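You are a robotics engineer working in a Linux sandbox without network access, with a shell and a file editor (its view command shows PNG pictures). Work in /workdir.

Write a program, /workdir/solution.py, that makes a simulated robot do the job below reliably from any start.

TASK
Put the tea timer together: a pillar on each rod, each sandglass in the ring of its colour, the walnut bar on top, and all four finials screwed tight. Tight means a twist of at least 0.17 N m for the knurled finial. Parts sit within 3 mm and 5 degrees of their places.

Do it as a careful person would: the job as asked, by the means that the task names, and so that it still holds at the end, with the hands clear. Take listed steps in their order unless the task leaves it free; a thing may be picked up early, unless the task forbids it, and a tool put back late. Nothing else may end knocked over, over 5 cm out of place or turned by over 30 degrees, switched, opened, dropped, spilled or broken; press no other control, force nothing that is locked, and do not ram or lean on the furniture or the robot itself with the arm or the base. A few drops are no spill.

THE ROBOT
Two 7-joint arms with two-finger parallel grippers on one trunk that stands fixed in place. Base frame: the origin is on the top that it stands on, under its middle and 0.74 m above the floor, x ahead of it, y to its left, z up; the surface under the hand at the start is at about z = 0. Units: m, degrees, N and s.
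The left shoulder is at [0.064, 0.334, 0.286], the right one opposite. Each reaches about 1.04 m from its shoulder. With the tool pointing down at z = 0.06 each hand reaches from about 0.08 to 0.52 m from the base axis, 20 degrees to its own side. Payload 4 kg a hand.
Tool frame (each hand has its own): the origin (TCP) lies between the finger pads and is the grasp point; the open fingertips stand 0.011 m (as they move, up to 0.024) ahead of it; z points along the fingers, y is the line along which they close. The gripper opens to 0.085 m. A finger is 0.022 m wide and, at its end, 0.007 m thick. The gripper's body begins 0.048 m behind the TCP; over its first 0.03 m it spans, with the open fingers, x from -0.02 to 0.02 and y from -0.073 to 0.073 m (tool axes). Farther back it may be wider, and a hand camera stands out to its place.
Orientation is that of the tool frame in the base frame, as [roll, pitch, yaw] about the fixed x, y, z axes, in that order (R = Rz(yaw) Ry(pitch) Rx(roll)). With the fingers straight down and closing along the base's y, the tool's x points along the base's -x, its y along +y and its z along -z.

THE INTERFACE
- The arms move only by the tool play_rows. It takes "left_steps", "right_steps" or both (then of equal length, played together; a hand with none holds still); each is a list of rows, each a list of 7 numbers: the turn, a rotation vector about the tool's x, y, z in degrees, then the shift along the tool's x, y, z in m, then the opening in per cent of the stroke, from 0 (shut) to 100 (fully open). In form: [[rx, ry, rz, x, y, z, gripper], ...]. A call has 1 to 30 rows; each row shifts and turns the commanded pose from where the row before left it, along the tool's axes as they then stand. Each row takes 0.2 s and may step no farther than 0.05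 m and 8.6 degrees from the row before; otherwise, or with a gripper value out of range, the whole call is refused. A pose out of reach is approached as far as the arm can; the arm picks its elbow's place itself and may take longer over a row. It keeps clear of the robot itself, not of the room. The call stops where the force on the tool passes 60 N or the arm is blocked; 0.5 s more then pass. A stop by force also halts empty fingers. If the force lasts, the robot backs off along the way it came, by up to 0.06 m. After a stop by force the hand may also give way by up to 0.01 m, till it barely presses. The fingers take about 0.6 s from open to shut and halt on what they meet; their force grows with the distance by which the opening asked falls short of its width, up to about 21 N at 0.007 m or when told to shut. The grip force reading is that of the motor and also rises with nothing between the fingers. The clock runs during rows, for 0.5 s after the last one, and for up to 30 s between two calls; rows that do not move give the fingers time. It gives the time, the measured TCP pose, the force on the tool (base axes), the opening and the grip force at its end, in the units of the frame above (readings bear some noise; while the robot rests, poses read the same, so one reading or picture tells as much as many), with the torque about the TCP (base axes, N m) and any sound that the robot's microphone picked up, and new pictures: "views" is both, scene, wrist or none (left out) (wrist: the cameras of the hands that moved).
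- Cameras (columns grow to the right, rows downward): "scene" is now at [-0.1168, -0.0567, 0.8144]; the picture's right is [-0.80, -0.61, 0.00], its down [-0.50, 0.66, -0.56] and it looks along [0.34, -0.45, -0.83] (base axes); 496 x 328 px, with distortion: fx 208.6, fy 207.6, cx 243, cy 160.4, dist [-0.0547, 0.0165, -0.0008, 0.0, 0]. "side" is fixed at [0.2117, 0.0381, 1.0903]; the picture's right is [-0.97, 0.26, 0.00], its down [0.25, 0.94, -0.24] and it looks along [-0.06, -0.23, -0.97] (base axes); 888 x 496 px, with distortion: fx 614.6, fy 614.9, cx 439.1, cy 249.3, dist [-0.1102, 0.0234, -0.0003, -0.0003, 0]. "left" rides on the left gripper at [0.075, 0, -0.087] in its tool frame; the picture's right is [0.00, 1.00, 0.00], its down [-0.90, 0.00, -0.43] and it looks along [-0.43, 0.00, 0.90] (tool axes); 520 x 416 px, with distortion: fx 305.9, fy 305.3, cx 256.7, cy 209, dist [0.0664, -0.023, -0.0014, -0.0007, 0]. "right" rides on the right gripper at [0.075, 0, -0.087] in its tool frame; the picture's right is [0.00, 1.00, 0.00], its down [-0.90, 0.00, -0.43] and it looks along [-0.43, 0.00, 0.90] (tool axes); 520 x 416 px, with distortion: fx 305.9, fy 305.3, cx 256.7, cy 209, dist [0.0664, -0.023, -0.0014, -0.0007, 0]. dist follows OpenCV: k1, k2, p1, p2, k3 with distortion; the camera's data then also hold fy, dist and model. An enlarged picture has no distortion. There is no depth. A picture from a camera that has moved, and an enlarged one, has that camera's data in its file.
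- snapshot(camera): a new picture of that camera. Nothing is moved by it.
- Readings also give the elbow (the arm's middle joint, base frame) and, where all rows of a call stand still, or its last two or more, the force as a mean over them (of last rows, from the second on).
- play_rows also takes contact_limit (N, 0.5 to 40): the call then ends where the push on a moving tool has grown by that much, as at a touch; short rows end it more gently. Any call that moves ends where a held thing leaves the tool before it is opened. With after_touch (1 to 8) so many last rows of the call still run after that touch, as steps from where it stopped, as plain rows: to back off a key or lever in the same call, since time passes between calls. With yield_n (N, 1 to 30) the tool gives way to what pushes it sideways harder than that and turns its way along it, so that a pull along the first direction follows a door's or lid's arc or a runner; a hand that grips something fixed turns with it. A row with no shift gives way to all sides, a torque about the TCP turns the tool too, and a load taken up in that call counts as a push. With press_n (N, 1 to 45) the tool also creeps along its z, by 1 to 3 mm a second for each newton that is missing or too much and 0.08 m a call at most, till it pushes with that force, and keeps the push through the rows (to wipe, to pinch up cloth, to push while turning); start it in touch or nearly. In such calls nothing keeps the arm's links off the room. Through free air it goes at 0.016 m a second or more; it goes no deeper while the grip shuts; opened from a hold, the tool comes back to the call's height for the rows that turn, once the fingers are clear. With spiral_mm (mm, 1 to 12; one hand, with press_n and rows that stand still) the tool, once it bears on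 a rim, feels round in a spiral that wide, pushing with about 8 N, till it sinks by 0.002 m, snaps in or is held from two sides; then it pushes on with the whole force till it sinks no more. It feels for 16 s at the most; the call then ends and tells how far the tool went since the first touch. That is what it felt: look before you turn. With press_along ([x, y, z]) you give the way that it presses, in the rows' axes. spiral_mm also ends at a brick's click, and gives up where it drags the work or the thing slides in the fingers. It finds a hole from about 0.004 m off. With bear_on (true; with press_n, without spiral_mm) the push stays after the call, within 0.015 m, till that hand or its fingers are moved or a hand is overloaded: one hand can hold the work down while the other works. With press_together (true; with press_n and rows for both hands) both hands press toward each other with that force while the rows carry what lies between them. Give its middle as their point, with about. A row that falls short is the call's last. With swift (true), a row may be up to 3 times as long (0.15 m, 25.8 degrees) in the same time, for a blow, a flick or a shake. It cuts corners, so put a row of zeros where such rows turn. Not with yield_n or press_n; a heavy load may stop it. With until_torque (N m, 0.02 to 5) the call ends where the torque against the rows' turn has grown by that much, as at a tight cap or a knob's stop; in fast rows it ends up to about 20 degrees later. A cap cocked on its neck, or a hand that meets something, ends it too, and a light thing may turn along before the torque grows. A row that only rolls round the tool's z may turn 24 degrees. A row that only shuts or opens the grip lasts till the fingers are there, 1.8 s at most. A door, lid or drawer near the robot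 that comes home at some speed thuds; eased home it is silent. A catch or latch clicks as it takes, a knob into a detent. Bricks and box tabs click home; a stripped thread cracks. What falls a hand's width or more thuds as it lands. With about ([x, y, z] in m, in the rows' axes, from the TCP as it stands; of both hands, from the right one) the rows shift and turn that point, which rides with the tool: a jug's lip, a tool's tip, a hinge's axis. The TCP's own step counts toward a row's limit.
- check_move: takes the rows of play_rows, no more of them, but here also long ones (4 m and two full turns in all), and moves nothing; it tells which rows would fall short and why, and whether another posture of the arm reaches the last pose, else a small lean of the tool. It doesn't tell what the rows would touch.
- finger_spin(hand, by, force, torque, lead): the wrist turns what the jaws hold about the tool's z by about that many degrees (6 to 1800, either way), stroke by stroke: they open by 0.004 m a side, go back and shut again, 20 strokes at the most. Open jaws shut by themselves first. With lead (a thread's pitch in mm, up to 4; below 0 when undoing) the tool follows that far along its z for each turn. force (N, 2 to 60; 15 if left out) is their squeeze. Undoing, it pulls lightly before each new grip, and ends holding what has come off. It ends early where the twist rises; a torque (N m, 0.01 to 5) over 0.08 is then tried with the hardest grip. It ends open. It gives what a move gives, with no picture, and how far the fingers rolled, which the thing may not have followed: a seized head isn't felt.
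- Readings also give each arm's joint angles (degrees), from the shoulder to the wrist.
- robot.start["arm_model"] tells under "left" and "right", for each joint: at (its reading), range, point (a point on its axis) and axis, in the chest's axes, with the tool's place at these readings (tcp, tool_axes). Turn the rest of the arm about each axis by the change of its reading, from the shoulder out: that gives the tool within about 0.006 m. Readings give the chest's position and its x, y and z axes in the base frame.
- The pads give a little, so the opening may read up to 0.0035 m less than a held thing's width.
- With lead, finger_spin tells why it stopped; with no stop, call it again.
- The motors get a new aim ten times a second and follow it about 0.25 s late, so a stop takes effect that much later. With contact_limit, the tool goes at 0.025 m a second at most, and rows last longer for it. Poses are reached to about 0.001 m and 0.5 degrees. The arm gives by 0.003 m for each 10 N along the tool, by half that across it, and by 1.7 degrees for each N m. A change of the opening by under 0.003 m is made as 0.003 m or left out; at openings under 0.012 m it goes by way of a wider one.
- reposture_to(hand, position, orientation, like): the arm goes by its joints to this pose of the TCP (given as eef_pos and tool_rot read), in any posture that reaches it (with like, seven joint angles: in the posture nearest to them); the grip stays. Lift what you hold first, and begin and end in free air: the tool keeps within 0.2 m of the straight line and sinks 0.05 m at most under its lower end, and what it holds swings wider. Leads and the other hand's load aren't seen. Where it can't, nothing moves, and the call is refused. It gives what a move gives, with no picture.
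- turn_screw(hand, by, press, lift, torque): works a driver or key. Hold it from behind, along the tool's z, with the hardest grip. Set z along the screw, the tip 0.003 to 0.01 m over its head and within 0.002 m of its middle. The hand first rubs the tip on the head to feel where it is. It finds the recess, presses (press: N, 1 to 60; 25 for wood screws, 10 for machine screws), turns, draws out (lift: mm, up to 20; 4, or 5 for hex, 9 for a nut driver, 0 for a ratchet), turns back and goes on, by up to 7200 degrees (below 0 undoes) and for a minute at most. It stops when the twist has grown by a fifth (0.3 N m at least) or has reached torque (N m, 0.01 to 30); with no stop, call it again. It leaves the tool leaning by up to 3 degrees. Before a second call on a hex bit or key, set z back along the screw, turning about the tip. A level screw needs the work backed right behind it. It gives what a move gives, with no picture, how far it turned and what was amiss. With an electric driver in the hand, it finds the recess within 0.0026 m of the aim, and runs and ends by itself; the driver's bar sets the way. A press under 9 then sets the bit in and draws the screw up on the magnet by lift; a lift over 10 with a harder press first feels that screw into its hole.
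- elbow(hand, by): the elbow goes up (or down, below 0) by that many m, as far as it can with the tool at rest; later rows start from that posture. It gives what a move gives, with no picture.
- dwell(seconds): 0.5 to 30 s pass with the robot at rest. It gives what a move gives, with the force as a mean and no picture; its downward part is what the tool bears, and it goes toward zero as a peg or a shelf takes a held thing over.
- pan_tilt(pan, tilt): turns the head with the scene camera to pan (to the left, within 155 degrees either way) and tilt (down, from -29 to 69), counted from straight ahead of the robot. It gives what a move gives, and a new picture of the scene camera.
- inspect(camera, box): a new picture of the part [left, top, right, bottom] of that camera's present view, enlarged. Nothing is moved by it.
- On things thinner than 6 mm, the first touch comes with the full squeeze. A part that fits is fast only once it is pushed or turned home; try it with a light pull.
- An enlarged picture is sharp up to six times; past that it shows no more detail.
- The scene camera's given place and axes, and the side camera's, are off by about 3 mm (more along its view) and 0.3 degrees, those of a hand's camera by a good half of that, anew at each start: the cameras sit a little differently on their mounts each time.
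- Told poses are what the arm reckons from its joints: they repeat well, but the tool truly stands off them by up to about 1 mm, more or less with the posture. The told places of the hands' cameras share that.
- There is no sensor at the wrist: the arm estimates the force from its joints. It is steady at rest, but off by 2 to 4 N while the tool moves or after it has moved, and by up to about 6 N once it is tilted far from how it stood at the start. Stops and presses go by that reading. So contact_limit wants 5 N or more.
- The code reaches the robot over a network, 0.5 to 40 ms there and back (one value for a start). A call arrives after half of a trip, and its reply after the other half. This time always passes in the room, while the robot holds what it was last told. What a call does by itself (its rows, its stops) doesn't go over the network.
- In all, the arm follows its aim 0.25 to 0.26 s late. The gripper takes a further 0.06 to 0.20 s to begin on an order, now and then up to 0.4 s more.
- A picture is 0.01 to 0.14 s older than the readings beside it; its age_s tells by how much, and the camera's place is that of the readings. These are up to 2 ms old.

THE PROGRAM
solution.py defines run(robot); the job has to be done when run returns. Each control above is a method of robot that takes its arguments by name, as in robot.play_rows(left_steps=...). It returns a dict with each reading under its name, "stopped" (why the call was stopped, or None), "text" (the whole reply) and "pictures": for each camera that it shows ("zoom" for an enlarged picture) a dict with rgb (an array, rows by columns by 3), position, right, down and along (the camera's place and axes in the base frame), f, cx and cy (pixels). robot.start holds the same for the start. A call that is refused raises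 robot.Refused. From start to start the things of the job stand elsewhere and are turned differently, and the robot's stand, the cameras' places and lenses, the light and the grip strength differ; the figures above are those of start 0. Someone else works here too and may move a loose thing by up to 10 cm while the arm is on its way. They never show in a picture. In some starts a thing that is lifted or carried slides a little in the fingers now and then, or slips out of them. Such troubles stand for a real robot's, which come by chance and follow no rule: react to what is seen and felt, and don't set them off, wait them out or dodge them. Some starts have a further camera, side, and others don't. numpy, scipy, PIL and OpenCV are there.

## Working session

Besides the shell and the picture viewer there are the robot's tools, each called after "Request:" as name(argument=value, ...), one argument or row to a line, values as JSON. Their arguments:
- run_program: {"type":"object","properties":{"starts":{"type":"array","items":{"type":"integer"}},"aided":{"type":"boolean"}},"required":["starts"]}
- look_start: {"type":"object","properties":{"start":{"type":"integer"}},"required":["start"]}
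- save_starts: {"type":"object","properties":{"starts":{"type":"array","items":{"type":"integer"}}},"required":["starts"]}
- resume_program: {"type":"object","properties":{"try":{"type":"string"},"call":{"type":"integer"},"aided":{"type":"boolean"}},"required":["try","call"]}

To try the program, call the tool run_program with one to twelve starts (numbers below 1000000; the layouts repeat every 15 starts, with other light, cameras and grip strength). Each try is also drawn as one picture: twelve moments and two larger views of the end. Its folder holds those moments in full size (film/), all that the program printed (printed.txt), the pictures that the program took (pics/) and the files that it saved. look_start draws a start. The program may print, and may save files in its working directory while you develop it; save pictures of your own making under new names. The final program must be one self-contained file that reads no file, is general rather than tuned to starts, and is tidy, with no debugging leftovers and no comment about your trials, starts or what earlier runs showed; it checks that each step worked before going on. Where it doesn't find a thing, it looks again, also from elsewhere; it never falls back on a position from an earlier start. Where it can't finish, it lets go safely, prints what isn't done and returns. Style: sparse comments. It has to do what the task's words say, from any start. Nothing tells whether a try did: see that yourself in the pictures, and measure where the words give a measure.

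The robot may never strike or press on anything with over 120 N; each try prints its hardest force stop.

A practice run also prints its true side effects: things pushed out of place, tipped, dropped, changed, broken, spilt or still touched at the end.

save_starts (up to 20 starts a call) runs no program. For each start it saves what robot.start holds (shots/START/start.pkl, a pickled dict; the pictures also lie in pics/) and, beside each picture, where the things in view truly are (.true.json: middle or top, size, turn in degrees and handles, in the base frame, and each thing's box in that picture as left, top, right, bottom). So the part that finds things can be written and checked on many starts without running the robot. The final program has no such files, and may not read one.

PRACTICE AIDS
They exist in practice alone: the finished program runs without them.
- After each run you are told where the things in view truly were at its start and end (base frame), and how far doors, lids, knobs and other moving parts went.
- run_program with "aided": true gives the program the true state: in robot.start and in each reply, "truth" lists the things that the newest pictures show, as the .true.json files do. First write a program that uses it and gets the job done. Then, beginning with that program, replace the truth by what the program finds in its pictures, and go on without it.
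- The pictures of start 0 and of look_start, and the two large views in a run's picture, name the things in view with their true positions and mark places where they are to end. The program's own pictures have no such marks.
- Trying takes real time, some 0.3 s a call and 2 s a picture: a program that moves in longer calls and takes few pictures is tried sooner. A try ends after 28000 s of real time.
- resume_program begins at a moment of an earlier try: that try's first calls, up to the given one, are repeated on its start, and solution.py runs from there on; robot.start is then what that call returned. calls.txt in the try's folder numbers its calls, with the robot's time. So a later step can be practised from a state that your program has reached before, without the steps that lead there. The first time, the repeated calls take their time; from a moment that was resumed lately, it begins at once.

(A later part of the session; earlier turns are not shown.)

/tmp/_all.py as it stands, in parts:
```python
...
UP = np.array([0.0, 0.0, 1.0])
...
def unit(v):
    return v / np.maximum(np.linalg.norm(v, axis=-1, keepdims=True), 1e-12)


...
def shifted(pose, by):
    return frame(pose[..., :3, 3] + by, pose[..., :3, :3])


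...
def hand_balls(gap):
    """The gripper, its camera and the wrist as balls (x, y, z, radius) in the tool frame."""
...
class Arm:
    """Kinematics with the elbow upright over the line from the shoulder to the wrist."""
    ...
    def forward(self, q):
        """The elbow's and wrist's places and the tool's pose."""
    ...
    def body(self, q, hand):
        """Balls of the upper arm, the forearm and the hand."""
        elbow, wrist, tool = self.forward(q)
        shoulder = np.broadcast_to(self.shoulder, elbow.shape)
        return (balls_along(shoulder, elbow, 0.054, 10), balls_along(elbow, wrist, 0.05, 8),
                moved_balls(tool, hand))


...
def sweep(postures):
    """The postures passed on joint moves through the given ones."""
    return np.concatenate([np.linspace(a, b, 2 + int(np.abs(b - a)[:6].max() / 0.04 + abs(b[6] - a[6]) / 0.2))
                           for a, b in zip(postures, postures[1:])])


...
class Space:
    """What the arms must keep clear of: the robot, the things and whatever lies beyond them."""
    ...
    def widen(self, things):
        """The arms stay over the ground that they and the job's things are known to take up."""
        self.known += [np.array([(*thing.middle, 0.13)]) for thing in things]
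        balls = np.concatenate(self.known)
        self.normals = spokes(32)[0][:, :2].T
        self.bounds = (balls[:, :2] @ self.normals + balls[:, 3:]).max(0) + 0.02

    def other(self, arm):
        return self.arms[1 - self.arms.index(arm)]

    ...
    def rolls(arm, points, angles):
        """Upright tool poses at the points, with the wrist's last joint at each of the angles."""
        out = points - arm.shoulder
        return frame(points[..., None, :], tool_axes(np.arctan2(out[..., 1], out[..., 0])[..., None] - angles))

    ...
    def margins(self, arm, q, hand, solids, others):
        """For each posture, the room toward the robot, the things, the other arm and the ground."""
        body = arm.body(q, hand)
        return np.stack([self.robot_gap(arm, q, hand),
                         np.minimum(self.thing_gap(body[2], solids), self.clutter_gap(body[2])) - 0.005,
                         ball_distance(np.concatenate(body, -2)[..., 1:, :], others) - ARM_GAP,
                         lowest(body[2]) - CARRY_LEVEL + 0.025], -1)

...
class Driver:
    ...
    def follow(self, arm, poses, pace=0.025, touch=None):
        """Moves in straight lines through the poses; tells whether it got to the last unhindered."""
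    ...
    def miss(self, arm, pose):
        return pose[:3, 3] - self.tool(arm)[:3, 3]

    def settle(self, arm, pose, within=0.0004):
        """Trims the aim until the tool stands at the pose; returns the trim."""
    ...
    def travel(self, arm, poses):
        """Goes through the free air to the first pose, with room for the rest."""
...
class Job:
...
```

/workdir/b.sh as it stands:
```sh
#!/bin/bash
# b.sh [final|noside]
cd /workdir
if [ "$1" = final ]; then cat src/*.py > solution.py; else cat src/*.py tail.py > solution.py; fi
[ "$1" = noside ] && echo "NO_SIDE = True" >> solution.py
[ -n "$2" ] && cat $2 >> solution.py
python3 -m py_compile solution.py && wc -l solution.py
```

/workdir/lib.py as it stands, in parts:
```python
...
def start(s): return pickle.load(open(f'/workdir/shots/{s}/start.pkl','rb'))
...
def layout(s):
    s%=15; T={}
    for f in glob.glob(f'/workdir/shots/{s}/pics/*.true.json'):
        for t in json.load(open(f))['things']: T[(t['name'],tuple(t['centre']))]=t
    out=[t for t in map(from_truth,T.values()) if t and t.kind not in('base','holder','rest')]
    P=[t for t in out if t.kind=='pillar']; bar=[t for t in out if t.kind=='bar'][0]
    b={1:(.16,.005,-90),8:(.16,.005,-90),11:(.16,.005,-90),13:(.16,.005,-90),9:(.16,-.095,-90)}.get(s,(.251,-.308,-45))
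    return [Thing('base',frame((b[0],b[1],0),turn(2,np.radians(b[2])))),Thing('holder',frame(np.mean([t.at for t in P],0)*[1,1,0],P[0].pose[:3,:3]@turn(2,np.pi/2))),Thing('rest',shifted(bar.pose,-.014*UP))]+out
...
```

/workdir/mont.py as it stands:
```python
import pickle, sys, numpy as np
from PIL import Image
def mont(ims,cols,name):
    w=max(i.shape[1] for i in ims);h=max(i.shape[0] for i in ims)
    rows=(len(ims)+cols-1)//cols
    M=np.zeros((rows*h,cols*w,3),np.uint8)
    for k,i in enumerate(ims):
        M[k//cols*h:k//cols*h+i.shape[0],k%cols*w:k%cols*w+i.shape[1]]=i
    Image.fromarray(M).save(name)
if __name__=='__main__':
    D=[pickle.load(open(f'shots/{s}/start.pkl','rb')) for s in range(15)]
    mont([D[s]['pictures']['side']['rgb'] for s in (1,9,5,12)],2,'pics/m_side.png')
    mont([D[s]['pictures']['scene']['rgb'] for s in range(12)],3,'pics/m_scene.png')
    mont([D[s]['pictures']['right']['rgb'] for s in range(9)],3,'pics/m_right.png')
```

```bash
cd /workdir; sed -n '60,72p;100,160p' runs/011_start1/log.txt | cut -c1-190; echo; sed -n '490,512p;600,640p' runs/011_start1/log.txt | cut -c1-230; python3 dv.py 011_start1 88 89 90
```

```text
  track finial True sc 0.69/1.00 at [-0.0237 -0.0996 -0.0003] d [-0.9 -0.9 -0.1] tilt 0.0
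  track finial True sc 0.72/1.00 at [ 0.0093 -0.2486  0.    ] d [-0.6 -0.7  0. ] tilt 0.0
  missing [('glass', 'green')] clutter 34525 [1.3s]
  > look_at([-0.09 -0.02 -0.  ])
    26 reposture_to r 48.2 [0.1267, -0.1451, 0.2545] [-179.9, 34.8, -30.0] F [1.0, -1.0, 0.0] T -0.1 gap 0.0852   [44.8, -1.3, 21.2, 130.3, -28.0, 75.1, -40.5]
    view9 call 27 right
  < look_at = view9
  track base True sc 0.76/0.69 at [0.1619 0.0076 0.0008] d [ 2.8  0.5 -0.2] tilt 0.7 yaw -90.45
  track pillar True sc 0.19/0.73 at [ 0.0802  0.216  -0.    ] d [ -3.5  32.4 -12.1] tilt 0.5
  EVENT moved pillar [0.084 0.184 0.012] [-0.004  0.032 -0.012]
  track finial True sc 0.72/1.00 at [-0.0222 -0.0988 -0.0004] d [ 1.4  0.8 -0.1] tilt 0.0
  track finial True sc 0.57/1.00 at [ 0.0102 -0.2477 -0.    ] d [ 0.9  0.9 -0. ] tilt 0.0
  missing [('glass', 'green')] clutter 34408 [1.9s]
> calibrate(left, <base [0.1619 0.0076 0.0008] tilt 0.7 yaw -90.5 sc 0.71/1.00>)
  > park(right, [..], [..])
    37 reposture_to r 75.5 [0.3608, -0.078, 0.3118] [-179.9, 0.0, 1.3] F [0.1, -0.6, 1.0] T -0.01 gap 0.0852   [40.2, 12.0, 0.6, 92.1, -0.2, 75.9, -38.2]
  < park = True
  38 reposture_to l 78.8 [0.2707, 0.2026, 0.1917] [-171.7, 6.1, 14.2] F [1.0, 1.1, -1.9] T 0.58 gap 0.0852   [33.7, 8.6, 1.4, 122.3, 1.2, 59.4, -46.7]
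  39 reposture_to l 82.2 [0.1617, 0.0073, 0.2102] [-180.0, 0.1, 27.5] F [1.1, 0.0, -0.8] T 0.38 gap 0.0852   [69.0, 11.1, -3.7, 113.7, 0.8, 55.3, -100.6]
  40 play_rows l 83.0 [0.162, 0.0075, 0.2102] [-180.0, 0.1, 27.6] F [0.9, 0.1, -0.5] T 0.38 gap 0.0852   
  view13 call 41 left
  track base True sc 0.90/0.97 at [0.1611 0.0057 0.0022] d [-0.8 -1.9  1.4] tilt 0.3 yaw -89.81
  track finial True sc 0.45/1.00 at [-0.0188 -0.1004 -0.0005] d [ 3.4 -1.7 -0.1] tilt 0.0
  track finial True sc 0.79/0.54 at [ 0.0099 -0.2517  0.0003] d [-0.4 -4.   0.3] tilt 0.0
  track finial True sc 0.82/1.00 at [ 0.1699 -0.199  -0.    ] d [ 2.9 -2.1  0.4] tilt 0.0
  track finial True sc 0.31/1.00 at [ 0.2474 -0.1428  0.0002] d [6.1 0.6 0.2] tilt 0.0
  missing [] clutter 34228 [0.6s]
  42 play_rows l 88.1 [0.1622, 0.0074, 0.2111] [-179.9, 0.1, -72.7] F [0.3, -0.3, -0.4] T 0.28 gap 0.0852   
  view14 call 43 left
  track base True sc 0.89/0.98 at [0.1598 0.0049 0.0025] d [-1.3 -0.8  0.3] tilt 0.1 yaw -89.80
  track pillar True sc 0.50/0.66 at [0.0869 0.1832 0.0118] d [ 0.7  1.  -0.1] tilt 0.2
  track pillar True sc 0.61/0.73 at [0.1451 0.1833 0.012 ] d [ 3.3  0.2 -0. ] tilt 0.2
  track pillar True sc 0.89/0.73 at [0.2028 0.1883 0.0122] d [4.2 4.  0.2] tilt 0.3
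  track finial True sc 0.35/0.84 at [-0.0248 -0.1031  0.0002] d [-5.9 -2.7  0.6] tilt 0.0
  missing [] clutter 34194 [0.6s]
  44 play_rows l 93.3 [0.162, 0.0074, 0.211] [180.0, -0.2, -172.6] F [1.0, -0.6, -0.9] T 0.36 gap 0.0852   
  view15 call 45 left
  track base True sc 0.92/1.00 at [0.1595 0.0062 0.0024] d [-0.3  1.3 -0.2] tilt 0.1 yaw -89.79
  track pillar True sc 0.89/0.73 at [0.2037 0.1886 0.0122] d [ 0.9  0.3 -0. ] tilt 0.2
  track finial True sc 0.79/1.00 at [ 0.1695 -0.1979  0.0003] d [-0.4  1.2  0.3] tilt 0.0
  track finial True sc 0.77/1.00 at [ 0.2469 -0.1417  0.0004] d [-0.5  1.2  0.2] tilt 0.0
  missing [] clutter 34194 [0.5s]
  correction left [-0.72  0.23  0.29] [-0.07  0.02  0.02] <base [0.1602 0.0057 0.0023] tilt 0.1 yaw -89.8 sc 0.71/1.00>
> calibrate(right, <base [0.1602 0.0057 0.0023] tilt 0.1 yaw -89.8 sc 0.71/1.00>)
  > park(left, [..], [..])
    46 reposture_to l 96.3 [0.3652, 0.2762, 0.3425] [-179.7, -0.2, -101.0] F [0.8, -1.8, -1.2] T 0.23 gap 0.0852   [6.6, -0.1, -2.9, 100.1, -0.3, 79.8, 91.5]
  < park = True
  47 reposture_to r 103.9 [0.1601, 0.0062, 0.2126] [-179.9, 0.2, 173.2] F [-0.4, -0.3, 0.8] T -0.08 gap 0.0852   [69.8, 12.5, -4.4, 111.4, 1.4, 56.2, 98.3]
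  48 play_rows r 104.7 [0.1603, 0.0061, 0.2126] [-179.9, 0.2, 173.1] F [-0.4, -0.2, 0.8] T -0.08 gap 0.0852   
  view16 call 49 right
  track base True sc 0.87/1.00 at [0.1601 0.0027 0.0014] d [-0.1 -3.1 -1. ] tilt 0.2 yaw -90.03
  track pillar True sc 0.77/0.73 at [0.2618 0.1825 0.0118] d [ 4.2  0.3 -0.2] tilt 0.6
  track finial True sc 0.75/1.00 at [ 0.1691 -0.2015  0.0007] d [-0.4 -3.6  0.4] tilt 0.1
  track finial True sc 0.73/0.69 at [ 0.2465 -0.1455  0.0006] d [-0.3 -3.8  0.2] tilt 0.0
  missing [] clutter 34194 [0.5s]
  50 play_rows r 109.8 [0.1605, 0.0058, 0.2122] [-179.8, 0.2, 73.2] F [0.2, 0.1, 0.5] T -0.02 gap 0.0852   
  view17 call 51 right
  track base True sc 0.86/0.99 at [0.1578 0.0056 0.0011] d [-2.2  2.9 -0.2] tilt 0.2 yaw -90.04
  track finial True sc 0.82/1.00 at [ 0.0059 -0.2512  0.0003] d [-4.   0.5 -0. ] tilt 0.1
  track finial True sc 0.81/1.00 at [ 0.1661 -0.1981  0.0004] d [-3.   3.4 -0.3] tilt 0.1
  missing [] clutter 34185 [0.5s]
  52 play_rows r 114.8 [0.1604, 0.0056, 0.2119] [-179.8, 0.0, -26.5] F [-1.0, -1.3, 0.8] T 0.03 gap 0.0852   
  view18 call 53 right
  track base True sc 0.81/0.98 at [0.1611 0.0072 0.0013] d [3.2 1.6 0.1] tilt 0.2 yaw -89.97
  track yellow sandglass True sc 0.61/0.61 at [ 0.0122  0.2009 -0.0008] d [-0.9  3.1 -0.4] tilt 0.3
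  track pillar True sc 0.78/0.65 at [0.2042 0.189  0.0117] d [ 0.5  0.5 -0.5] tilt 0.1
  track finial True sc 0.73/1.00 at [-0.0229 -0.0999  0.0001] d [ 1.9  3.2 -0.1] tilt 0.0
  track finial True sc 0.64/1.00 at [ 0.1694 -0.196   0.0002] d [ 3.3  2.  -0.2] tilt 0.1
  missing [] clutter 34203 [0.6s]
  correction right [ 1.04  0.11 -0.01] [0.05 0.24 0.1 ] <base [0.1602 0.0051 0.0013] tilt 0.0 yaw -90.0 sc 0.71/1.00>
> choose((slot(pillar,-0.09), slot(pillar,-0.03), slot(pillar,0.03), slot(pillar,0.09)))
< choose = (<pillar [0.1451 0.1833 0.012 ] tilt 0.2 yaw -0.0 sc 0.37/0.73>, plan(right,cost 0.1,lean 0), slot(pillar,0.03), None)
> take(<pillar [0.1451 0.1833 0.012 ] tilt 0.2 yaw -0.0 sc 0.37/0.73>, plan(right,cost 0.1,lean 0))
  54 play_rows r 117.8 [0.1605, 0.0057, 0.212] [-179.8, 0.0, -26.4] F [-1.0, -1.3, 0.7] T 0.04 gap 0.0343   

> put(left, slot(glass,-0.06), None)
  > approach(left, stop([0.161 0.066 0.109],cost 0.3))
    > park(right, [..], [..])
      223 reposture_to r 348.3 [0.3284, -0.1756, 0.3427] [-179.9, 0.0, 22.8] F [1.2, 0.0, 1.2] T -0.06 gap 0.046   [33.1, -0.1, 3.5, 100.0, -0.1, 80.0, -6.8]
    < park = True
    224 reposture_to l 351.5 [0.2425, 0.277, 0.2548] [179.6, 28.7, -37.9] F [-0.1, 2.0, -1.9] T 0.44 gap 0.0276   [23.9, 9.8, -1.4, 113.8, 5.9, 84.6, 10.3]
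    225 reposture_to l 354.6 [0.1604, 0.066, 0.2471] [179.6, 28.3, -105.2] F [2.0, 0.1, -1.2] T 0.54 gap 0.0276   [79.5, 19.8, -1.8, 101.2, 11.3, 85.5, 20.2]
  > sight_base(left)
    view67 call 227 left
    track base False sc 0.90/0.13 at [0.1605 0.0055 0.0013] d [0. 0. 0.] tilt 0.2 yaw -90.07
    228 reposture_to l 355.9 [0.0931, 0.0845, 0.2479] [179.6, 28.4, -105.1] F [0.2, -1.5, -1.5] T 0.43 gap 0.0276   [88.2, 17.0, -2.7, 105.3, 7.1, 85.5, 11.8]
    view68 call 229 left
    track base False sc 0.87/0.19 at [0.1605 0.0055 0.0013] d [0. 0. 0.] tilt 0.2 yaw -90.07
    230 play_rows l 357.3 [0.1609, 0.0663, 0.2474] [179.6, 28.4, -105.1] F [-1.4, -2.3, -1.0] T 0.13 gap 0.0276   
    231 reposture_to l 359.2 [0.2276, 0.0476, 0.2469] [179.6, 28.4, -105.1] F [-1.0, -0.7, -0.7] T 0.18 gap 0.0276   [73.9, 23.7, 1.7, 95.1, 14.0, 85.8, 28.8]
    view69 call 232 left
    track base False sc 0.90/0.18 at [0.1605 0.0055 0.0013] d [0. 0. 0.] tilt 0.2 yaw -90.07
    233 play_rows l 361.2 [0.1612, 0.0654, 0.2474] [179.6, 28.4, -105.1] F [-0.3, -0.5, -0.6] T 0.47 gap 0.0276   
  < sight_base raised Trouble('the base is not where it was')
  EVENT Trouble the base is not where it was
< put raised Trouble('the base is not where it was')
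> recover(the base is not where it was)
  > let_go()
< take = True
> put(right, slot(glass,-0.06), None)
  > approach(right, stop([0.161 0.065 0.112],cost 0.0))
    273 reposture_to r 403.4 [0.1605, 0.0654, 0.2507] [179.3, -0.3, 74.8] F [0.8, -1.6, 0.4] T -0.12 gap 0.0271   [74.6, 16.6, -2.0, 97.6, 1.4, 65.5, -2.2]
  > sight_base(right)
    view80 call 275 right
    track base True sc 0.88/0.30 at [0.16   0.0047 0.0012] d [-0.5 -0.7 -0.2] tilt 0.2 yaw -89.96
  view81 call 276 right
  gauge green sandglass True sc 0.70/0.81 foot [-0.1 -0.9 92.2] d [-0.3 -0.  -0.1] rot [ 0.  -0.2  0. ]
  > insert(right, , 0.0060)
    277 play_rows r 406.8 [0.1598, 0.0649, 0.1213] [179.3, -0.2, 74.8] F [0.6, -1.0, 0.9] T 0.11 gap 0.0271   
    view82 call 278 right
    gauge green sandglass True sc 0.44/0.54 foot [-0.2 -0.6 91.9] d [-0.1  0.3 -0.3] rot [-0.1 -0.   0. ]
    track base False sc 0.85/0.22 at [0.16   0.0047 0.0012] d [0. 0. 0.] tilt 0.2 yaw -89.96
    279 play_rows r 407.8 [0.1596, 0.0646, 0.1195] [179.3, -0.2, 74.8] F [1.5, -1.0, 1.1] T 0.12 gap 0.0271   
    280 play_rows r 408.5 [0.1596, 0.0646, 0.1196] [179.3, -0.2, 74.8] F [1.6, -0.9, 1.0] T 0.13 gap 0.0271   
    281 play_rows r 409.2 [0.1596, 0.0646, 0.1196] [179.3, -0.2, 74.8] F [1.6, -1.0, 1.0] T 0.11 gap 0.0271   
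    282 play_rows r 410.0 [0.1596, 0.0658, 0.1205] [179.3, -0.2, 74.8] F [1.3, -1.2, 0.8] T 0.01 gap 0.0271   
    283 play_rows r 411.4 [0.1598, 0.0658, 0.1142] [179.3, -0.2, 74.8] F [0.2, -1.7, 1.6] T 0.0 gap 0.0271 {'contact_limit': 6.0} ["stopped in row 5 (right hand): the force on the tool changed by as much as was asked; the commande
    284 play_rows r 412.5 [0.1598, 0.0658, 0.1142] [179.3, -0.2, 74.8] F [0.2, -1.7, 1.1] T 0.02 gap 0.0271 {'contact_limit': 6.0} ["stopped in row 3 (right hand): the force on the tool changed by as much as was asked; the command
    lowered False [-0.6  0.1  3.3]
    EVENT jam green sandglass 3.3
    285 play_rows r 413.2 [0.1596, 0.0649, 0.1214] [179.3, -0.2, 74.8] F [0.0, -1.7, 0.3] T -0.08 gap 0.0271   
    view83 call 286 right
    gauge green sandglass True sc 0.45/0.56 foot [-0.1 -0.5 91.8] d [ 0.1  0.1 -0.1] rot [-0.1 -0.  -0. ]
    track base False sc 0.87/0.22 at [0.16   0.0047 0.0012] d [0. 0. 0.] tilt 0.2 yaw -89.96
    287 play_rows r 414.2 [0.1597, 0.0649, 0.1193] [179.3, -0.2, 74.8] F [0.2, -1.1, 0.5] T 0.03 gap 0.0271   
    288 play_rows r 416.0 [0.1595, 0.0641, 0.1081] [179.3, -0.2, 74.8] F [0.8, -1.3, 1.7] T 0.1 gap 0.0271 {'contact_limit': 6.0} ["stopped in row 5 (right hand): the force on the tool changed by as much as was asked; the commande
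    lowered True [-0.3 -0.7 -2.7]
  289 play_rows r 417.1 [0.1595, 0.0641, 0.108] [179.3, -0.2, 74.8] F [0.8, -1.4, 1.3] T 0.12 gap 0.0464   
  290 play_rows r 419.2 [0.1588, 0.0637, 0.2506] [179.3, -0.3, 74.8] F [0.2, -0.7, 0.6] T -0.12 gap 0.0464   
  > confirm(right, slot(glass,-0.06), <green sandglass [0.16   0.0648 0.019 ] tilt 0.2 yaw -90.0 sc 0.90/1.00>)
    view84 call 291 right
    track base True sc 0.83/0.44 at [0.1601 0.0051 0.0016] d [0.1 0.3 0.5] tilt 0.1 yaw -90.02
    > look_at([0.1602 0.0652 0.067 ], ([0.1781 0.136  0.3399]))
      292 reposture_to r 422.6 [0.0914, 0.1053, 0.2496] [-179.9, 19.9, 149.9] F [-0.2, -0.2, 0.5] T -0.11 gap 0.0464   [95.0, 28.5, -2.8, 83.1, 17.1, 81.5, 47.8]
      view85 call 293 right
    < look_at = view85
    track base True sc 0.66/0.45 at [0.1594 0.0055 0.0015] d [-0.6  0.4 -0.2] tilt 0.1 yaw -90.03
> choose((slot(bar,0)))
< choose = (<walnut bar [ 0.3127 -0.2861  0.0143] tilt 0.0 yaw 87.6 sc 0.88/0.77>, plan(left,cost 0.0,lean 0), slot(bar,0), None)
```

```bash
cd /workdir; python3 dv.py 011_start1 67 80 82 84 89 90
```

```text
(no output)
```

View /workdir/pics/a.png

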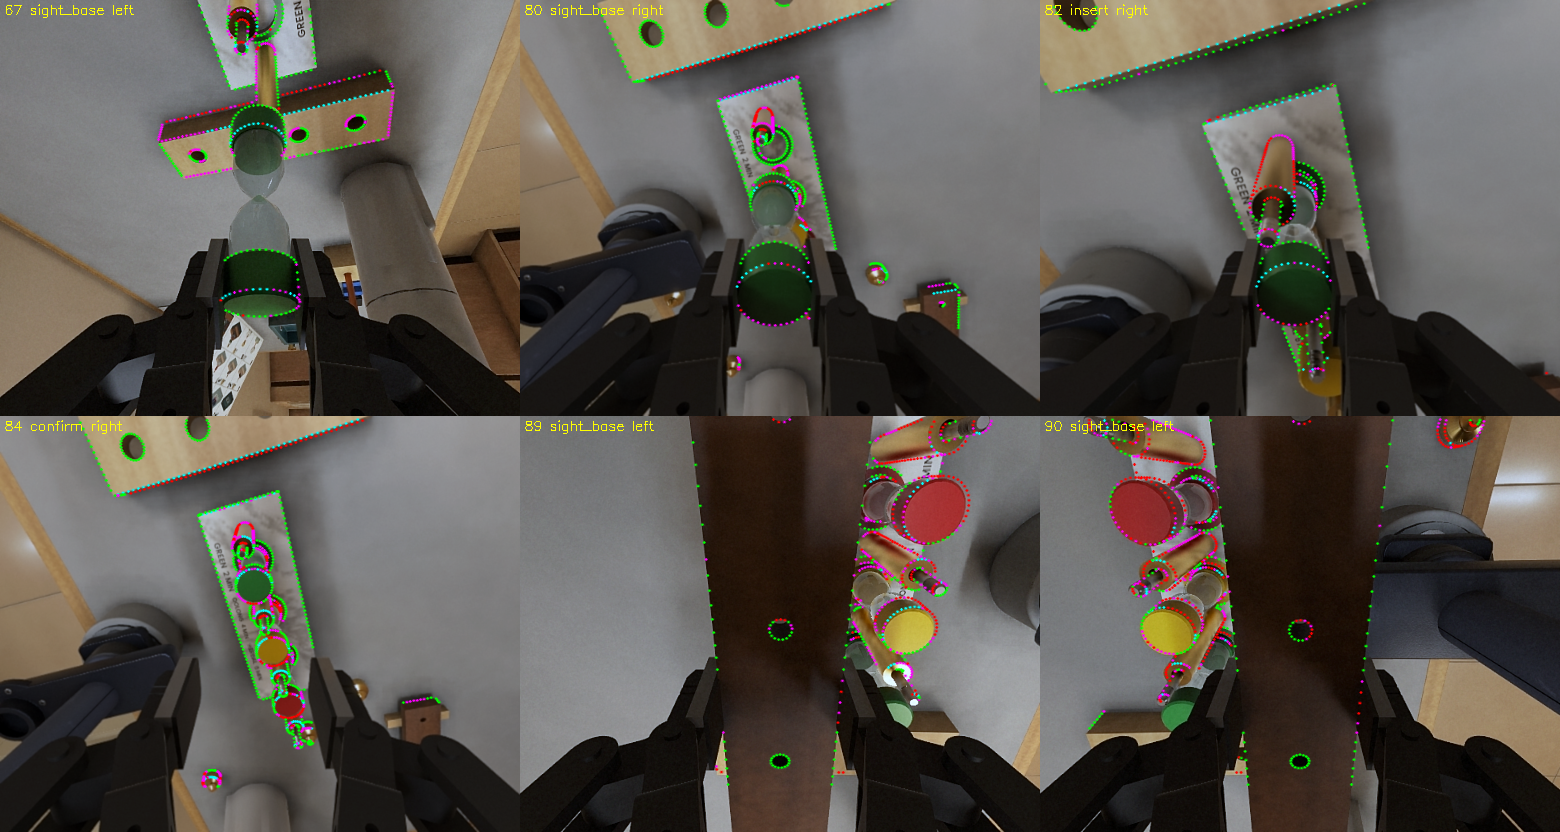

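```bash
cd /workdir; grep -n "REFUSED" runs/011_start0/log.txt | head -6 | cut -c1-330; awk '/> take\(<yellow/{f=1} f{print; n++} n>62{exit}' runs/011_start0/log.txt | grep -v "track \|view[0-9]" | cut -c1-220; echo; grep -n -B6 -A1 "EVENT Blocked" runs/011_start9/log.txt | head -30 | cut -c1-330; grep -h "lowered" runs/011_start*/log.txt | head -40 | awk '{printf "%s ", $0; if(NR%3==0) print ""}' | sed 's/  */ /g'
```

```text
397:      REFUSED reposture_to {'hand': 'right', 'position': [0.19202751888116754, -0.48734426994793123, 0.3828690015574787], 'orientation': [-179.99999999999997, 0.0, -68.39999999999999], 'like': [-50.0, -14.999999999999998, -0.0, 105.00000000000001, -0.0, 90.0, -18.400000000000002]} reposture_to was refused: it found no way th
403:      REFUSED reposture_to {'hand': 'right', 'position': [0.11684758524626694, -0.4284629059341373, 0.3916947865673796], 'orientation': [-179.99999999999997, 0.0, -78.39999999999998], 'like': [-59.99999999999999, -28.0, -0.0, 110.0, -0.0, 98.0, -18.400000000000002]} reposture_to was refused: it found no way there; nothing mo
409:      REFUSED reposture_to {'hand': 'right', 'position': [0.11684758524626694, -0.4284629059341373, 0.3916947865673796], 'orientation': [-179.99999999999997, 0.0, -78.39999999999998], 'like': [-59.99999999999999, -28.0, -0.0, 110.0, -0.0, 98.0, -18.400000000000002]} reposture_to was refused: it found no way there; nothing mo
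415:      REFUSED reposture_to {'hand': 'right', 'position': [0.1626991784623477, -0.5078801949923695, 0.3828690015574787], 'orientation': [180.0, 0.0, -59.999999999999986], 'like': [-59.99999999999999, -14.999999999999998, -0.0, 105.00000000000001, -0.0, 90.0, -0.0]} reposture_to was refused: it found no way there; nothing move
547:    REFUSED reposture_to {'hand': 'left', 'position': [0.25136674417924676, -0.3076340098414091, 0.24965482689499569], 'orientation': [179.5516415990052, 9.877037917254832, 149.90009119821167], 'like': [76.76278274810146, 48.598371223021545, 0.0, 43.155845560249084, 7.554138690896438, 81.82876391268908, 132.6429249108335]} r
3742:      REFUSED reposture_to {'hand': 'left', 'position': [0.2472108021072148, -0.43211618590631323, 0.23704570409368078], 'orientation': [180.0, -35.0, -59.999999999999986], 'like': [80.80787778728273, 47.80605440352959, 0.0, 56.550394970845325, 17.14113065613472, 43.73589096489268, -29.854128112792207]} reposture_to was ref
> take(<yellow sandglass [-0.0836 -0.2261 -0.0001] tilt 0.0 yaw 0.0 sc 0.80/1.00>, plan(left,cost 0.5,lean 10))
  166 play_rows l 247.2 [0.1978, -0.2581, 0.2655] [180.0, 0.1, 150.0] F [-0.6, 0.3, 0.4] T 0.1 gap 0.0456   
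  > approach(left, stop([-0.083 -0.226  0.093],cost 0.1))
    > park(right, [..], [..])
      167 reposture_to r 249.3 [0.3605, -0.5823, 0.3115] [179.9, 0.1, -59.3] F [0.1, 0.5, -0.9] T 0.0 gap 0.034   [-37.6, 12.0, 3.1, 92.0, -0.6, 76.1, -18.4]
    < park = True
    < way_to(left, [-1.7368  0.6183  0.      1.1882 -0.1664  1.2661  1.1875]) = ([-1.3195  0.7627 -0.0524  0.8587  0.0384  1.5202  2.3073], [-1.3464  0.6687 -0.0292  1.1549 -0.0506  1.4213  1.7081], [-1.4665  0.6749 -0.0
    168 reposture_to l 251.9 [0.1505, -0.1953, 0.2306] [174.7, -4.6, -175.6] F [-0.3, -1.2, -0.4] T 0.01 gap 0.0456   [78.6, 38.1, 1.4, 66.4, -4.7, 81.4, 99.3]
    169 reposture_to l 253.4 [0.0957, -0.1286, 0.1791] [163.9, 0.6, -166.2] F [0.2, -1.5, 0.4] T -0.06 gap 0.0461   [83.8, 38.7, -0.8, 77.3, -1.3, 80.0, 82.0]
    170 reposture_to l 254.4 [0.0464, -0.1293, 0.2193] [165.2, -3.5, -167.5] F [1.2, -0.8, -0.8] T 0.03 gap 0.0456   [88.5, 34.7, 1.6, 76.4, -6.7, 83.0, 82.6]
    171 reposture_to l 255.8 [0.0251, -0.1531, 0.2224] [176.0, -6.9, 175.7] F [0.3, -0.5, -1.5] T -0.06 gap 0.0456   [87.6, 31.1, -3.6, 81.0, -4.9, 72.5, 95.5]
    172 reposture_to l 257.9 [-0.083, -0.226, 0.2495] [-180.0, -10.1, -165.0] F [1.0, 0.5, -0.8] T -0.09 gap 0.0456   [98.4, 35.5, -1.9, 68.2, -8.4, 72.2, 67.5]
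< take = False
> choose((slot(glass,0.0), slot(glass,0.06)))
< choose = (<yellow sandglass [-0.0802 -0.2295 -0.0016] tilt 0.1 yaw 0.0 sc 0.80/1.00>, plan(left,cost 0.5,lean 10), slot(glass,0.0), None)
> take(<yellow sandglass [-0.0802 -0.2295 -0.0016] tilt 0.1 yaw 0.0 sc 0.80/1.00>, plan(left,cost 0.5,lean 10))
  175 play_rows l 258.8 [-0.083, -0.2262, 0.2506] [-179.9, -10.1, -165.1] F [0.2, -0.1, -0.7] T -0.16 gap 0.0456   
  > approach(left, stop([-0.08  -0.229  0.091],cost 0.1))
    176 reposture_to l 259.5 [-0.0801, -0.2293, 0.2504] [-180.0, -10.1, -165.1] F [-1.8, -0.5, -0.2] T -0.08 gap 0.0456   [98.0, 35.9, -2.0, 67.4, -8.4, 72.7, 67.8]
  179 play_rows l 261.3 [-0.08, -0.2297, 0.1249] [-179.9, -10.1, -165.1] F [-1.0, -0.2, 0.2] T 0.08 gap 0.0456   
  181 play_rows l 263.3 [-0.0803, -0.229, 0.0903] [-180.0, -10.1, -165.1] F [-0.6, -1.6, 0.5] T 0.0 gap 0.0456 {'contact_limit': 8.0}  
  182 play_rows l 264.0 [-0.0789, -0.229, 0.0904] [-179.9, -10.1, -165.1] F [-0.7, -0.1, -0.9] T -0.03 gap 0.0456   
  183 play_rows l 264.7 [-0.0798, -0.2295, 0.0905] [-179.9, -10.1, -165.1] F [0.2, -0.2, 0.7] T -0.06 gap 0.0456   
  184 play_rows l 265.8 [-0.0799, -0.2295, 0.0904] [-179.9, -10.1, -165.1] F [0.3, -0.3, 0.9] T -0.05 gap 0.0267   
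  185 play_rows l 267.9 [-0.0799, -0.2285, 0.2493] [-180.0, -10.1, -165.1] F [-1.1, -0.7, -1.9] T -0.04 gap 0.0267   
  gauge yellow sandglass True sc 0.79/0.78 foot [-16.3   0.6  90.7] d [-0.3  0.6 -0.5] rot [-0.3 -0.4 -0. ]
< take = True
> put(left, slot(glass,0.0), None)
  > approach(left, stop([ 0.251 -0.307  0.111],cost 0.0))
    > park(right, [..], [..])
      REFUSED reposture_to {'hand': 'right', 'position': [0.19202751888116754, -0.48734426994793123, 0.3828690015574787], 'orientation': [-179.99999999999997, 0.0, -68.39999999999999], 'like': [-50.0, -14.999999999999998
    < park raised Blocked('reposture_to was refused: it found no way there; nothing moved')
    EVENT Blocked reposture_to was refused: it found no way there; nothing moved
  < approach raised Blocked('reposture_to was refused: it found no way there; nothing moved')
  > approach(left, stop([ 0.25  -0.307  0.111],cost 0.0))
    > park(right, [..], [..])
      REFUSED reposture_to {'hand': 'right', 'position': [0.11684758524626694, -0.4284629059341373, 0.3916947865673796], 'orientation': [-179.99999999999997, 0.0, -78.39999999999998], 'like': [-59.99999999999999, -28.0, 
    < park raised Blocked('reposture_to was refused: it found no way there; nothing moved')
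    EVENT Blocked reposture_to was refused: it found no way there; nothing moved
  < approach raised Blocked('reposture_to was refused: it found no way there; nothing moved')
  > approach(left, stop([ 0.25  -0.307  0.111],cost 0.0))
    > park(right, [..], [..])
      REFUSED reposture_to {'hand': 'right', 'position': [0.11684758524626694, -0.4284629059341373, 0.3916947865673796], 'orientation': [-179.99999999999997, 0.0, -78.39999999999998], 'like': [-59.99999999999999, -28.0, 
    < park raised Blocked('reposture_to was refused: it found no way there; nothing moved')
    EVENT Blocked reposture_to was refused: it found no way there; nothing moved
  < approach raised Blocked('reposture_to was refused: it found no way there; nothing moved')
  > approach(left, stop([ 0.251 -0.307  0.111],cost 1.5))
    > park(right, [..], [..])
      REFUSED reposture_to {'hand': 'right', 'position': [0.1626991784623477, -0.5078801949923695, 0.3828690015574787], 'orientation': [180.0, 0.0, -59.999999999999986], 'like': [-59.99999999999999, -14.999999999999998, 
    < park raised Blocked('reposture_to was refused: it found no way there; nothing moved')
    EVENT Blocked reposture_to was refused: it found no way there; nothing moved
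  < approach raised Blocked('reposture_to was refused: it found no way there; nothing moved')
< put raised Trouble('the yellow sandglass could not be brought over its place')
EVENT Trouble the yellow sandglass could not be brought over its place

421-    > park(left, [..], [..])
422-      202 reposture_to l 284.9 [0.3649, 0.3837, 0.3426] [179.8, 0.0, 10.0] F [2.5, 0.6, 0.6] T 0.07 gap 0.0456   [-1.1, -0.3, 9.3, 100.2, -0.1, 80.0, 0.4]
423-    < park = True
424-    203 reposture_to r 285.7 [0.0349, 0.2457, 0.2506] [179.9, 20.1, -105.1] F [0.2, -0.3, -0.5] T -0.01 gap 0.0456   [95.2, 26.3, -1.4, 86.5, 10.3, 48.8, 153.1]
425-    204 check_move ['right hand would fall short: row 2, 3, 4, 5, 6 (row 2: the arm would meet the other arm; short by 0.01 m and 0.0 degrees; another posture of the arm reaches the last pose)']
426-  < approach raised Blocked('the right arm cannot go down there')
427:  EVENT Blocked the right arm cannot go down there
428-< take raised Blocked('the right arm cannot go down there')
--
458-  > approach(left, stop([ 0.16  -0.096  0.111],cost 0.3))
459-    > park(right, [..], [..])
460-    < park = False
461-    > park(right, [..], [..])
462-    < park = False
463-  < approach raised Blocked('the left arm has no clear way')
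464:  EVENT Blocked the left arm has no clear way
465-  > approach(left, stop([ 0.16  -0.096  0.111],cost 0.3))
 lowered True [-0.7 -0.3 -0.4] lowered True [-0.8 0.4 -2.2] lowered True [-0.4 1.3 -2.1] 
 lowered True [-0.4 0.6 -0.4] lowered True [-0.5 0.3 -3.5] lowered True [-0.7 0.2 -1.7] 
 lowered True [ 0.1 -0. -2.1] lowered True [ 0.7 -0.1 -2.8] lowered False [-6.9 -0.2 15.2] 
 lowered False [ 7.2 5.7 16. ] lowered False [ 8.1 6.4 16.2] lowered False [ 8.1 6.2 16. ] 
 lowered False [ 0.9 -1. 8.9] lowered False [ 0.4 -1.3 9.2] lowered False [-0. -1.7 9.3] 
 lowered False [ 0.4 -1.5 9.4] lowered False [ 1.7 -0.2 9.4] lowered False [ 1.6 -0.5 9.4] 
 lowered False [ 1.8 -0.9 9.4] lowered False [ 1.1 -1.1 9.5] lowered False [-0.6 -2.6 9.6] 
 lowered False [-0.7 -2.4 9.7] lowered False [-0.7 -2.6 9.7] lowered False [-0.6 -2.4 9.6] 
 lowered False [ 2.4 -0.1 9.3] lowered False [1.9 0. 9.6] lowered False [ 1.6 -0. 9.7] 
 lowered False [1.9 0.1 9.7] lowered False [-2.4 -7.5 14.3] lowered False [-4.3 -8.6 15.1] 
 lowered False [-6.2 -9.8 16. ] lowered False [ 2.1 -8.5 16.6] lowered False [ 1.8 -8.3 16.9] 
 lowered False [ 1.5 -8.5 17. ] lowered False [ 1.5 -8.7 17. ] lowered False [ 1.9 -3.6 16.7] 
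 lowered False [ 1.8 -3.7 16.7] lowered False [ 2.5 -4.2 17. ] lowered False [ 2.6 -4.2 16.9] 
 lowered False [ 4.2 -6. 17.1] 
```

```bash
cd /workdir; sed -n '183,195p' runs/011_start0/calls.txt; sed -n '535,556p' runs/011_start0/log.txt | cut -c1-420;  sed -n '440,485p' runs/011_start9/log.txt | grep -v "track \|view[0-9]" | cut -c1-220
```

```text
183 264.7 s play_rows
184 265.8 s play_rows
185 267.9 s play_rows
186 267.9 s snapshot
187 268.9 s play_rows
188 270.4 s reposture_to
189 270.4 s check_move
190 270.4 s snapshot
191 274.2 s play_rows
192 274.2 s snapshot
193 275.1 s play_rows
194 275.8 s play_rows
195 276.9 s play_rows
  249 play_rows l 336.1 [-0.0611, -0.1815, 0.09] [-180.0, 9.9, -15.1] F [0.9, 0.2, 0.1] T 0.18 gap 0.0276   
  250 play_rows l 338.2 [-0.0606, -0.1812, 0.2503] [-180.0, 9.9, -15.1] F [-1.1, -0.7, -1.5] T -0.04 gap 0.0276   
  view67 call 251 left
  gauge yellow sandglass True sc 0.58/0.83 foot [14.8 -0.5 90.5] d [-0.5 -0.5 -0.7] rot [ 0.4 -0.  -0. ]
< take = True
> put(left, slot(glass,0.0), None)
  > approach(left, stop([ 0.251 -0.308  0.109],cost 0.3))
    > park(right, [..], [..])
      252 reposture_to r 340.3 [0.2172, -0.4618, 0.3832] [179.7, -0.1, -40.1] F [0.7, -1.3, -0.9] T 0.01 gap 0.0463   [-38.8, -15.1, 0.7, 105.0, 0.5, 90.0, -0.6]
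    < park = True
    < way_to(left, [-1.3398  0.8482  0.      0.7532  0.1318  1.4282  2.3151]) = ([-1.693   0.569  -0.0122  1.2723 -0.1693  1.3247 -1.3963], [-1.5303 -0.0005 -0.0119  1.0764 -0.1281  1.4576 -1.1625], [-1.3398  0.8482  0.      0.7532  0.1318  1.4282  2.3151])
    253 reposture_to l 342.9 [0.0336, -0.1231, 0.6047] [145.0, -7.1, -21.0] F [-0.6, -0.7, -0.6] T 0.07 gap 0.0276   [87.2, 0.0, -0.8, 61.6, -7.5, 83.6, -66.4]
    REFUSED reposture_to {'hand': 'left', 'position': [0.25136674417924676, -0.3076340098414091, 0.24965482689499569], 'orientation': [179.5516415990052, 9.877037917254832, 149.90009119821167], 'like': [76.76278274810146, 48.598371223021545, 0.0, 43.155845560249084, 7.554138690896438, 81.82876391268908, 132.6429249108335]} reposture_to was refused: it found no way there; nothing moved
  < approach raised Blocked('reposture_to was refused: it found no way there; nothing moved')
  EVENT Blocked reposture_to was refused: it found no way there; nothing moved
  > approach(left, stop([ 0.251 -0.307  0.109],cost 0.3))
    > park(right, [..], [..])
      254 reposture_to r 343.7 [0.2176, -0.4622, 0.383] [179.8, 0.1, -40.6] F [0.8, -1.0, -1.0] T -0.04 gap 0.0463   [-38.9, -15.0, 0.7, 104.9, 0.4, 90.1, -1.0]
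    < park = True
    < way_to(left, [-1.3228  0.8168  0.      0.8157  0.0965  1.3653  2.5923]) = ([-1.5237  0.     -0.0157  1.0751 -0.1309  1.4573 -1.1589], [-1.3916  0.1481 -0.0138  1.0639 -0.119   1.4084 -0.7167], [-1.3156  0.5887 -0.0036  0.8718  0.0518  1.3711  1.491 ], [-1.3228  0.8168  0.      0.8157  0.0965  1.3653  2.5923])
    255 reposture_to l 345.7 [0.1086, -0.1785, 0.546] [154.2, -17.5, -35.8] F [-1.7, -0.4, 1.0] T 0.27 gap 0.0276   [81.1, 8.3, 1.2, 61.3, -7.4, 80.5, -40.8]
    256 reposture_to l 352.9 [0.2348, -0.2861, 0.3763] [-162.1, 1.3, -160.8] F [0.3, 2.2, 2.3] T -0.06 gap 0.0276   [74.9, 33.8, -0.9, 49.8, 3.3, 78.7, 85.2]
      208 reposture_to r 289.2 [0.0734, 0.2166, 0.256] [179.2, 18.0, -110.4] F [0.1, -0.5, -0.9] T 0.12 gap 0.0456   [90.9, 23.3, -1.3, 89.6, 8.5, 50.4, 153.3]
      209 reposture_to r 291.7 [0.2585, -0.0938, 0.3431] [179.7, 0.0, -178.3] F [1.7, 1.1, -1.2] T -0.04 gap 0.0456   [52.0, -0.4, 2.5, 100.3, -0.2, 79.8, 132.2]
    < park = True
    210 reposture_to l 294.7 [0.1964, 0.1791, 0.2828] [179.9, 15.1, -47.4] F [2.4, 1.8, 1.1] T 0.28 gap 0.0456   [27.1, -0.1, -20.1, 113.5, -0.1, 81.7, 0.2]
    211 reposture_to l 298.8 [0.035, 0.2448, 0.2501] [180.0, 30.1, -104.8] F [3.4, 0.8, 0.9] T 0.57 gap 0.0456   [55.2, 0.3, -49.1, 126.7, 0.5, 83.2, 0.3]
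  214 play_rows l 300.6 [0.0348, 0.2467, 0.1251] [-179.9, 30.2, -104.9] F [2.7, -0.3, 1.8] T 0.48 gap 0.0456   
  216 play_rows l 302.6 [0.035, 0.2467, 0.0903] [-180.0, 30.0, -105.1] F [3.4, 0.7, 3.1] T 0.66 gap 0.0456 {'contact_limit': 8.0}  
  217 play_rows l 304.2 [0.035, 0.2467, 0.0906] [-180.0, 30.0, -105.1] F [0.4, 1.6, 3.9] T 0.35 gap 0.0267   
  218 play_rows l 306.3 [0.0351, 0.2467, 0.2506] [-180.0, 30.0, -105.0] F [3.0, 1.4, 1.8] T 0.25 gap 0.0267   
  gauge yellow sandglass True sc 0.65/0.81 foot [42.9 -0.1 80.1] d [-1.1 -0.1 -0.8] rot [ 0.  -1.5 -0. ]
< take = True
> put(left, slot(glass,0.0), None)
  > approach(left, stop([ 0.16  -0.096  0.111],cost 0.3))
    > park(right, [..], [..])
    < park = False
    > park(right, [..], [..])
    < park = False
  < approach raised Blocked('the left arm has no clear way')
  EVENT Blocked the left arm has no clear way
  > approach(left, stop([ 0.16  -0.096  0.111],cost 0.3))
    > park(right, [..], [..])
      220 reposture_to r 313.9 [0.3694, -0.3307, 0.3422] [-179.8, 0.1, 0.1] F [0.2, 1.2, -0.8] T -0.02 gap 0.0456   [22.8, -0.6, 23.3, 100.6, 0.1, 80.1, 0.5]
    < park = True
    221 reposture_to l 316.1 [0.065, 0.0472, 0.2823] [170.5, 27.1, -92.9] F [1.4, 0.9, 4.2] T 0.32 gap 0.0267   [65.5, 21.6, -24.8, 94.0, 0.3, 93.7, -0.3]
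    222 reposture_to l 318.2 [0.1604, -0.0962, 0.2484] [179.9, 28.7, -75.2] F [3.1, 0.4, 2.3] T 0.52 gap 0.0267   [75.4, 42.1, -1.5, 62.2, 0.1, 104.3, -1.6]
  > sight_base(left)
    225 reposture_to l 319.4 [0.2283, -0.078, 0.2492] [179.8, 28.7, -75.2] F [3.0, -0.3, 2.9] T 0.47 gap 0.0267   [68.9, 42.4, -0.8, 61.5, 3.2, 104.6, 5.6]
    227 play_rows l 320.7 [0.1602, -0.0956, 0.2486] [179.9, 28.7, -75.2] F [3.1, 1.5, 0.2] T 0.31 gap 0.0267   
  gauge yellow sandglass True sc 0.59/0.78 foot [43.3  0.  79.9] d [ 0.3  0.1 -0.2] rot [ 0.   0.1 -0. ]
  > insert(left, , 0.0060)
    229 play_rows l 323.9 [0.1615, -0.0953, 0.1214] [179.8, 28.7, -75.2] F [0.7, 1.8, 3.9] T 0.51 gap 0.0267   
    gauge yellow sandglass True sc 0.52/0.48 foot [43.3 -0.1 79.7] d [ 0.  -0.1 -0.1] rot [ 0. -0. -0.]
    231 play_rows l 325.0 [0.1615, -0.0955, 0.1194] [179.8, 28.7, -75.2] F [2.1, 1.6, 4.5] T 0.57 gap 0.0267   
```

```bash
cd /workdir; cat > dbg.py <<'E'
from lib import *
st=start(0); L,R=arms=[Arm(h,st) for h in('left','right')]; S=Space(arms,st); S.things=layout(0); S.widen(S.things)
def q(a,d): return np.radians(d)*a.signs
def chk(arm,a,b,oq,tag):
    o=S.other(arm); others=np.concatenate(o.body(q(o,oq),hand_balls(.03))); Q=sweep([q(arm,a),q(arm,b)])
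    m=S.margins(arm,Q,hand_balls(.03),[],others); body=np.concatenate(arm.body(Q,hand_balls(.03)),-2)
    d=np.linalg.norm(body[:,:,None,:3]-others[:,:3],axis=-1)-body[:,:,None,3]-others[:,3]; k=np.unravel_index(d.argmin(),d.shape)
    T=arm.forward(Q)[2][:,:3,3]; line=np.linspace(T[0],T[-1],200); dev=np.linalg.norm(T[:,None]-line,axis=-1).min(1).max()
    print(tag,m.min(0),'arm gap',d.min().round(3),k,len(Q),'dev',dev.round(3),'sink',(min(T[0,2],T[-1,2])-T[:,2].min()).round(3))
lq=[98.0,35.9,-2.0,67.4,-8.4,72.7,67.8]; rq=[-37.6,12.0,3.1,92.0,-0.6,76.1,-18.4]
for b in ([-50,-15,0,105,0,90,-18.4],[-60,-28,0,110,0,98,-18.4],[-60,-15,0,105,0,90,0]): chk(R,rq,b,lq,'refused')
chk(L,[87.2,0.0,-0.8,61.6,-7.5,83.6,-66.4],[76.76,48.6,0,43.16,7.55,81.83,132.6],[-38.8,-15.1,0.7,105.0,0.5,90.0,-0.6],'refused')
chk(R,rq,[-38.8,-15.1,0.7,105.0,0.5,90.0,-0.6],[97,32.6,-.7,72.9,-9.7,75.9,-80],'ok')
chk(L,[81.1,8.3,1.2,61.3,-7.4,80.5,-40.8],[74.9,33.8,-0.9,49.8,3.3,78.7,85.2],[-38.8,-15.1,0.7,105.0,0.5,90.0,-0.6],'ok')
print(st['arm_model']['right'])
E
python3 dbg.py
```

```text
refused [ 0.063   0.995  -0.0588  0.155 ] arm gap -0.033 (np.int64(12), np.int64(6), np.int64(17)) 13 dev 0.014 sink 0.0
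refused [ 0.063   0.995  -0.1036  0.155 ] arm gap -0.078 (np.int64(18), np.int64(7), np.int64(16)) 19 dev 0.034 sink 0.0
refused [ 0.0591  0.995  -0.0578  0.155 ] arm gap -0.032 (np.int64(14), np.int64(6), np.int64(17)) 15 dev 0.02 sink 0.0
refused [ 0.0316  0.995  -0.0238  0.0916] arm gap 0.002 (np.int64(27), np.int64(40), np.int64(4)) 40 dev 0.045 sink 0.0
ok [ 0.063   0.995  -0.0403  0.155 ] arm gap -0.014 (np.int64(14), np.int64(6), np.int64(17)) 15 dev 0.011 sink 0.0
ok [0.0469 0.995  0.0199 0.2141] arm gap 0.046 (np.int64(21), np.int64(40), np.int64(4)) 24 dev 0.012 sink 0.0
{'at': [12.29, 11.47, 44.62, 98.34, -8.38, 73.5, -145.79], 'range': [[-175.0, 175.0], [-126.0, 126.0], [-175.0, 175.0], [2.0, 145.0], [-175.0, 175.0], [-117.0, 117.0], [-175.0, 175.0]], 'point': [[0.06, -0.33, -0.1283], [0.0611, -0.3353, 0.0], [0.1034, -0.3326, 0.2062], [0.1476, -0.3183, 0.4115], [0.3164, -0.4251, 0.3518], [0.4006, -0.482, 0.3219], [0.401, -0.482, 0.1544]], 'axis': [[0.0, 0.0, 1.0], [-0.2128, 0.9771, 0.0], [-0.1943, -0.0423, -0.98], [0.5212, 0.8419, -0.1397], [-0.7941, 0.5384, 0.2822], [0.5612, 0.8277, 0.0001], [-0.0016, 0.001, 1.0]], 'slides': [False, False, False, False, False, False, False], 'tcp': [0.4012, -0.4822, 0.0124], 'tool_axes': [[-1.0, -0.0013, -0.0016], [-0.0013, 1.0, -0.001], [0.0016, -0.001, -1.0]]}
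```

```bash
cd /workdir; grep -n "gauge walnut" runs/011_start0/log.txt | head -8 | cut -c1-200; cat > x_settle.py <<'E'

def run(robot):
    J=Job(robot); D=J.drive; rng=np.random.default_rng(1); out=[]
    for arm,p in zip(J.space.arms,([0.3,-0.05,0.22],[0.33,-0.1,0.22])):
        P=J.space.rolls(arm,np.array(p),np.array([0.3]))[0]; D.travel(arm,P[None]); res={}
        for trial in range(8):
            for meth in 'ABCD':
                T=shifted(P,np.r_[rng.uniform(-.002,.002,2),0]); D.follow(arm,[shifted(P,.02*UP)]); D.follow(arm,[shifted(P,.002*UP)],0.01); r=[]
                if meth=='A':
                    D.follow(arm,[T],0.01); r.append(D.miss(arm,T)); trim=D.settle(arm,T)*[1,1,0]; r.append(D.miss(arm,T))
                else:
                    out_=unit((P[:3,3]-arm.shoulder)*[1,1,0]); side=np.cross(UP,out_)
                    off={'B':.006*UP,'C':.006*UP+.003*side,'D':.003*UP+.003*side+.003*out_}[meth]; trim=np.zeros(3)
                    for k in range(2):
                        D.follow(arm,[shifted(T,trim+off),shifted(T,trim)],0.003); r.append(D.miss(arm,T))
                        if k==0: trim=trim+r[-1]*[1,1,0]
                D.follow(arm,[shifted(T,trim-.004*UP)],0.003,touch=6); r.append(D.miss(arm,T))
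                res.setdefault(meth,[]).append(np.array(r)[:,:2]*1e3)
        for m,v in res.items():
            v=np.array(v); print(arm.name,m,'mean',v.mean(0).round(2).tolist(),'rms',np.sqrt((v**2).sum(-1).mean(0)).round(2),'max',np.linalg.norm(v,axis=-1).max(0).round(2))
E
./b.sh dev x_settle.py
```

```text
610:  gauge walnut bar True sc 0.76/0.56 foot [ 0.1  0.2 16. ] d [-0.8  0.2  0.6] rot [ 0.  -0.2 -0. ]
637:      gauge walnut bar True sc 0.70/0.55 foot [ 0.1  0.2 15.7] d [-0.   0.1 -0.3] rot [-0.  0. -0.]
641:        gauge walnut bar True sc 0.75/0.51 foot [-0.7  0.3 14. ] d [-0.8  0.  -1.8] rot [-0.  -6.2  0.1]
642:        EVENT gauge walnut bar True [-0.8  0.  -1.8] [-0. -6.  0.]
645:        gauge walnut bar True sc 0.80/0.48 foot [-2.1 -0.  10.7] d [-1.4 -0.3 -3.3] rot [-0.  -6.2  0.2]
646:        EVENT gauge walnut bar True [-1.4 -0.3 -3.3] [-0. -6.  0.]
649:        gauge walnut bar True sc 0.82/0.42 foot [-2.4  0.1  8.9] d [-0.3  0.1 -1.8] rot [-0.  -5.7 -0.2]
650:        EVENT gauge walnut bar True [-0.3  0.1 -1.8] [-0. -6. -0.]
1812 solution.py
```

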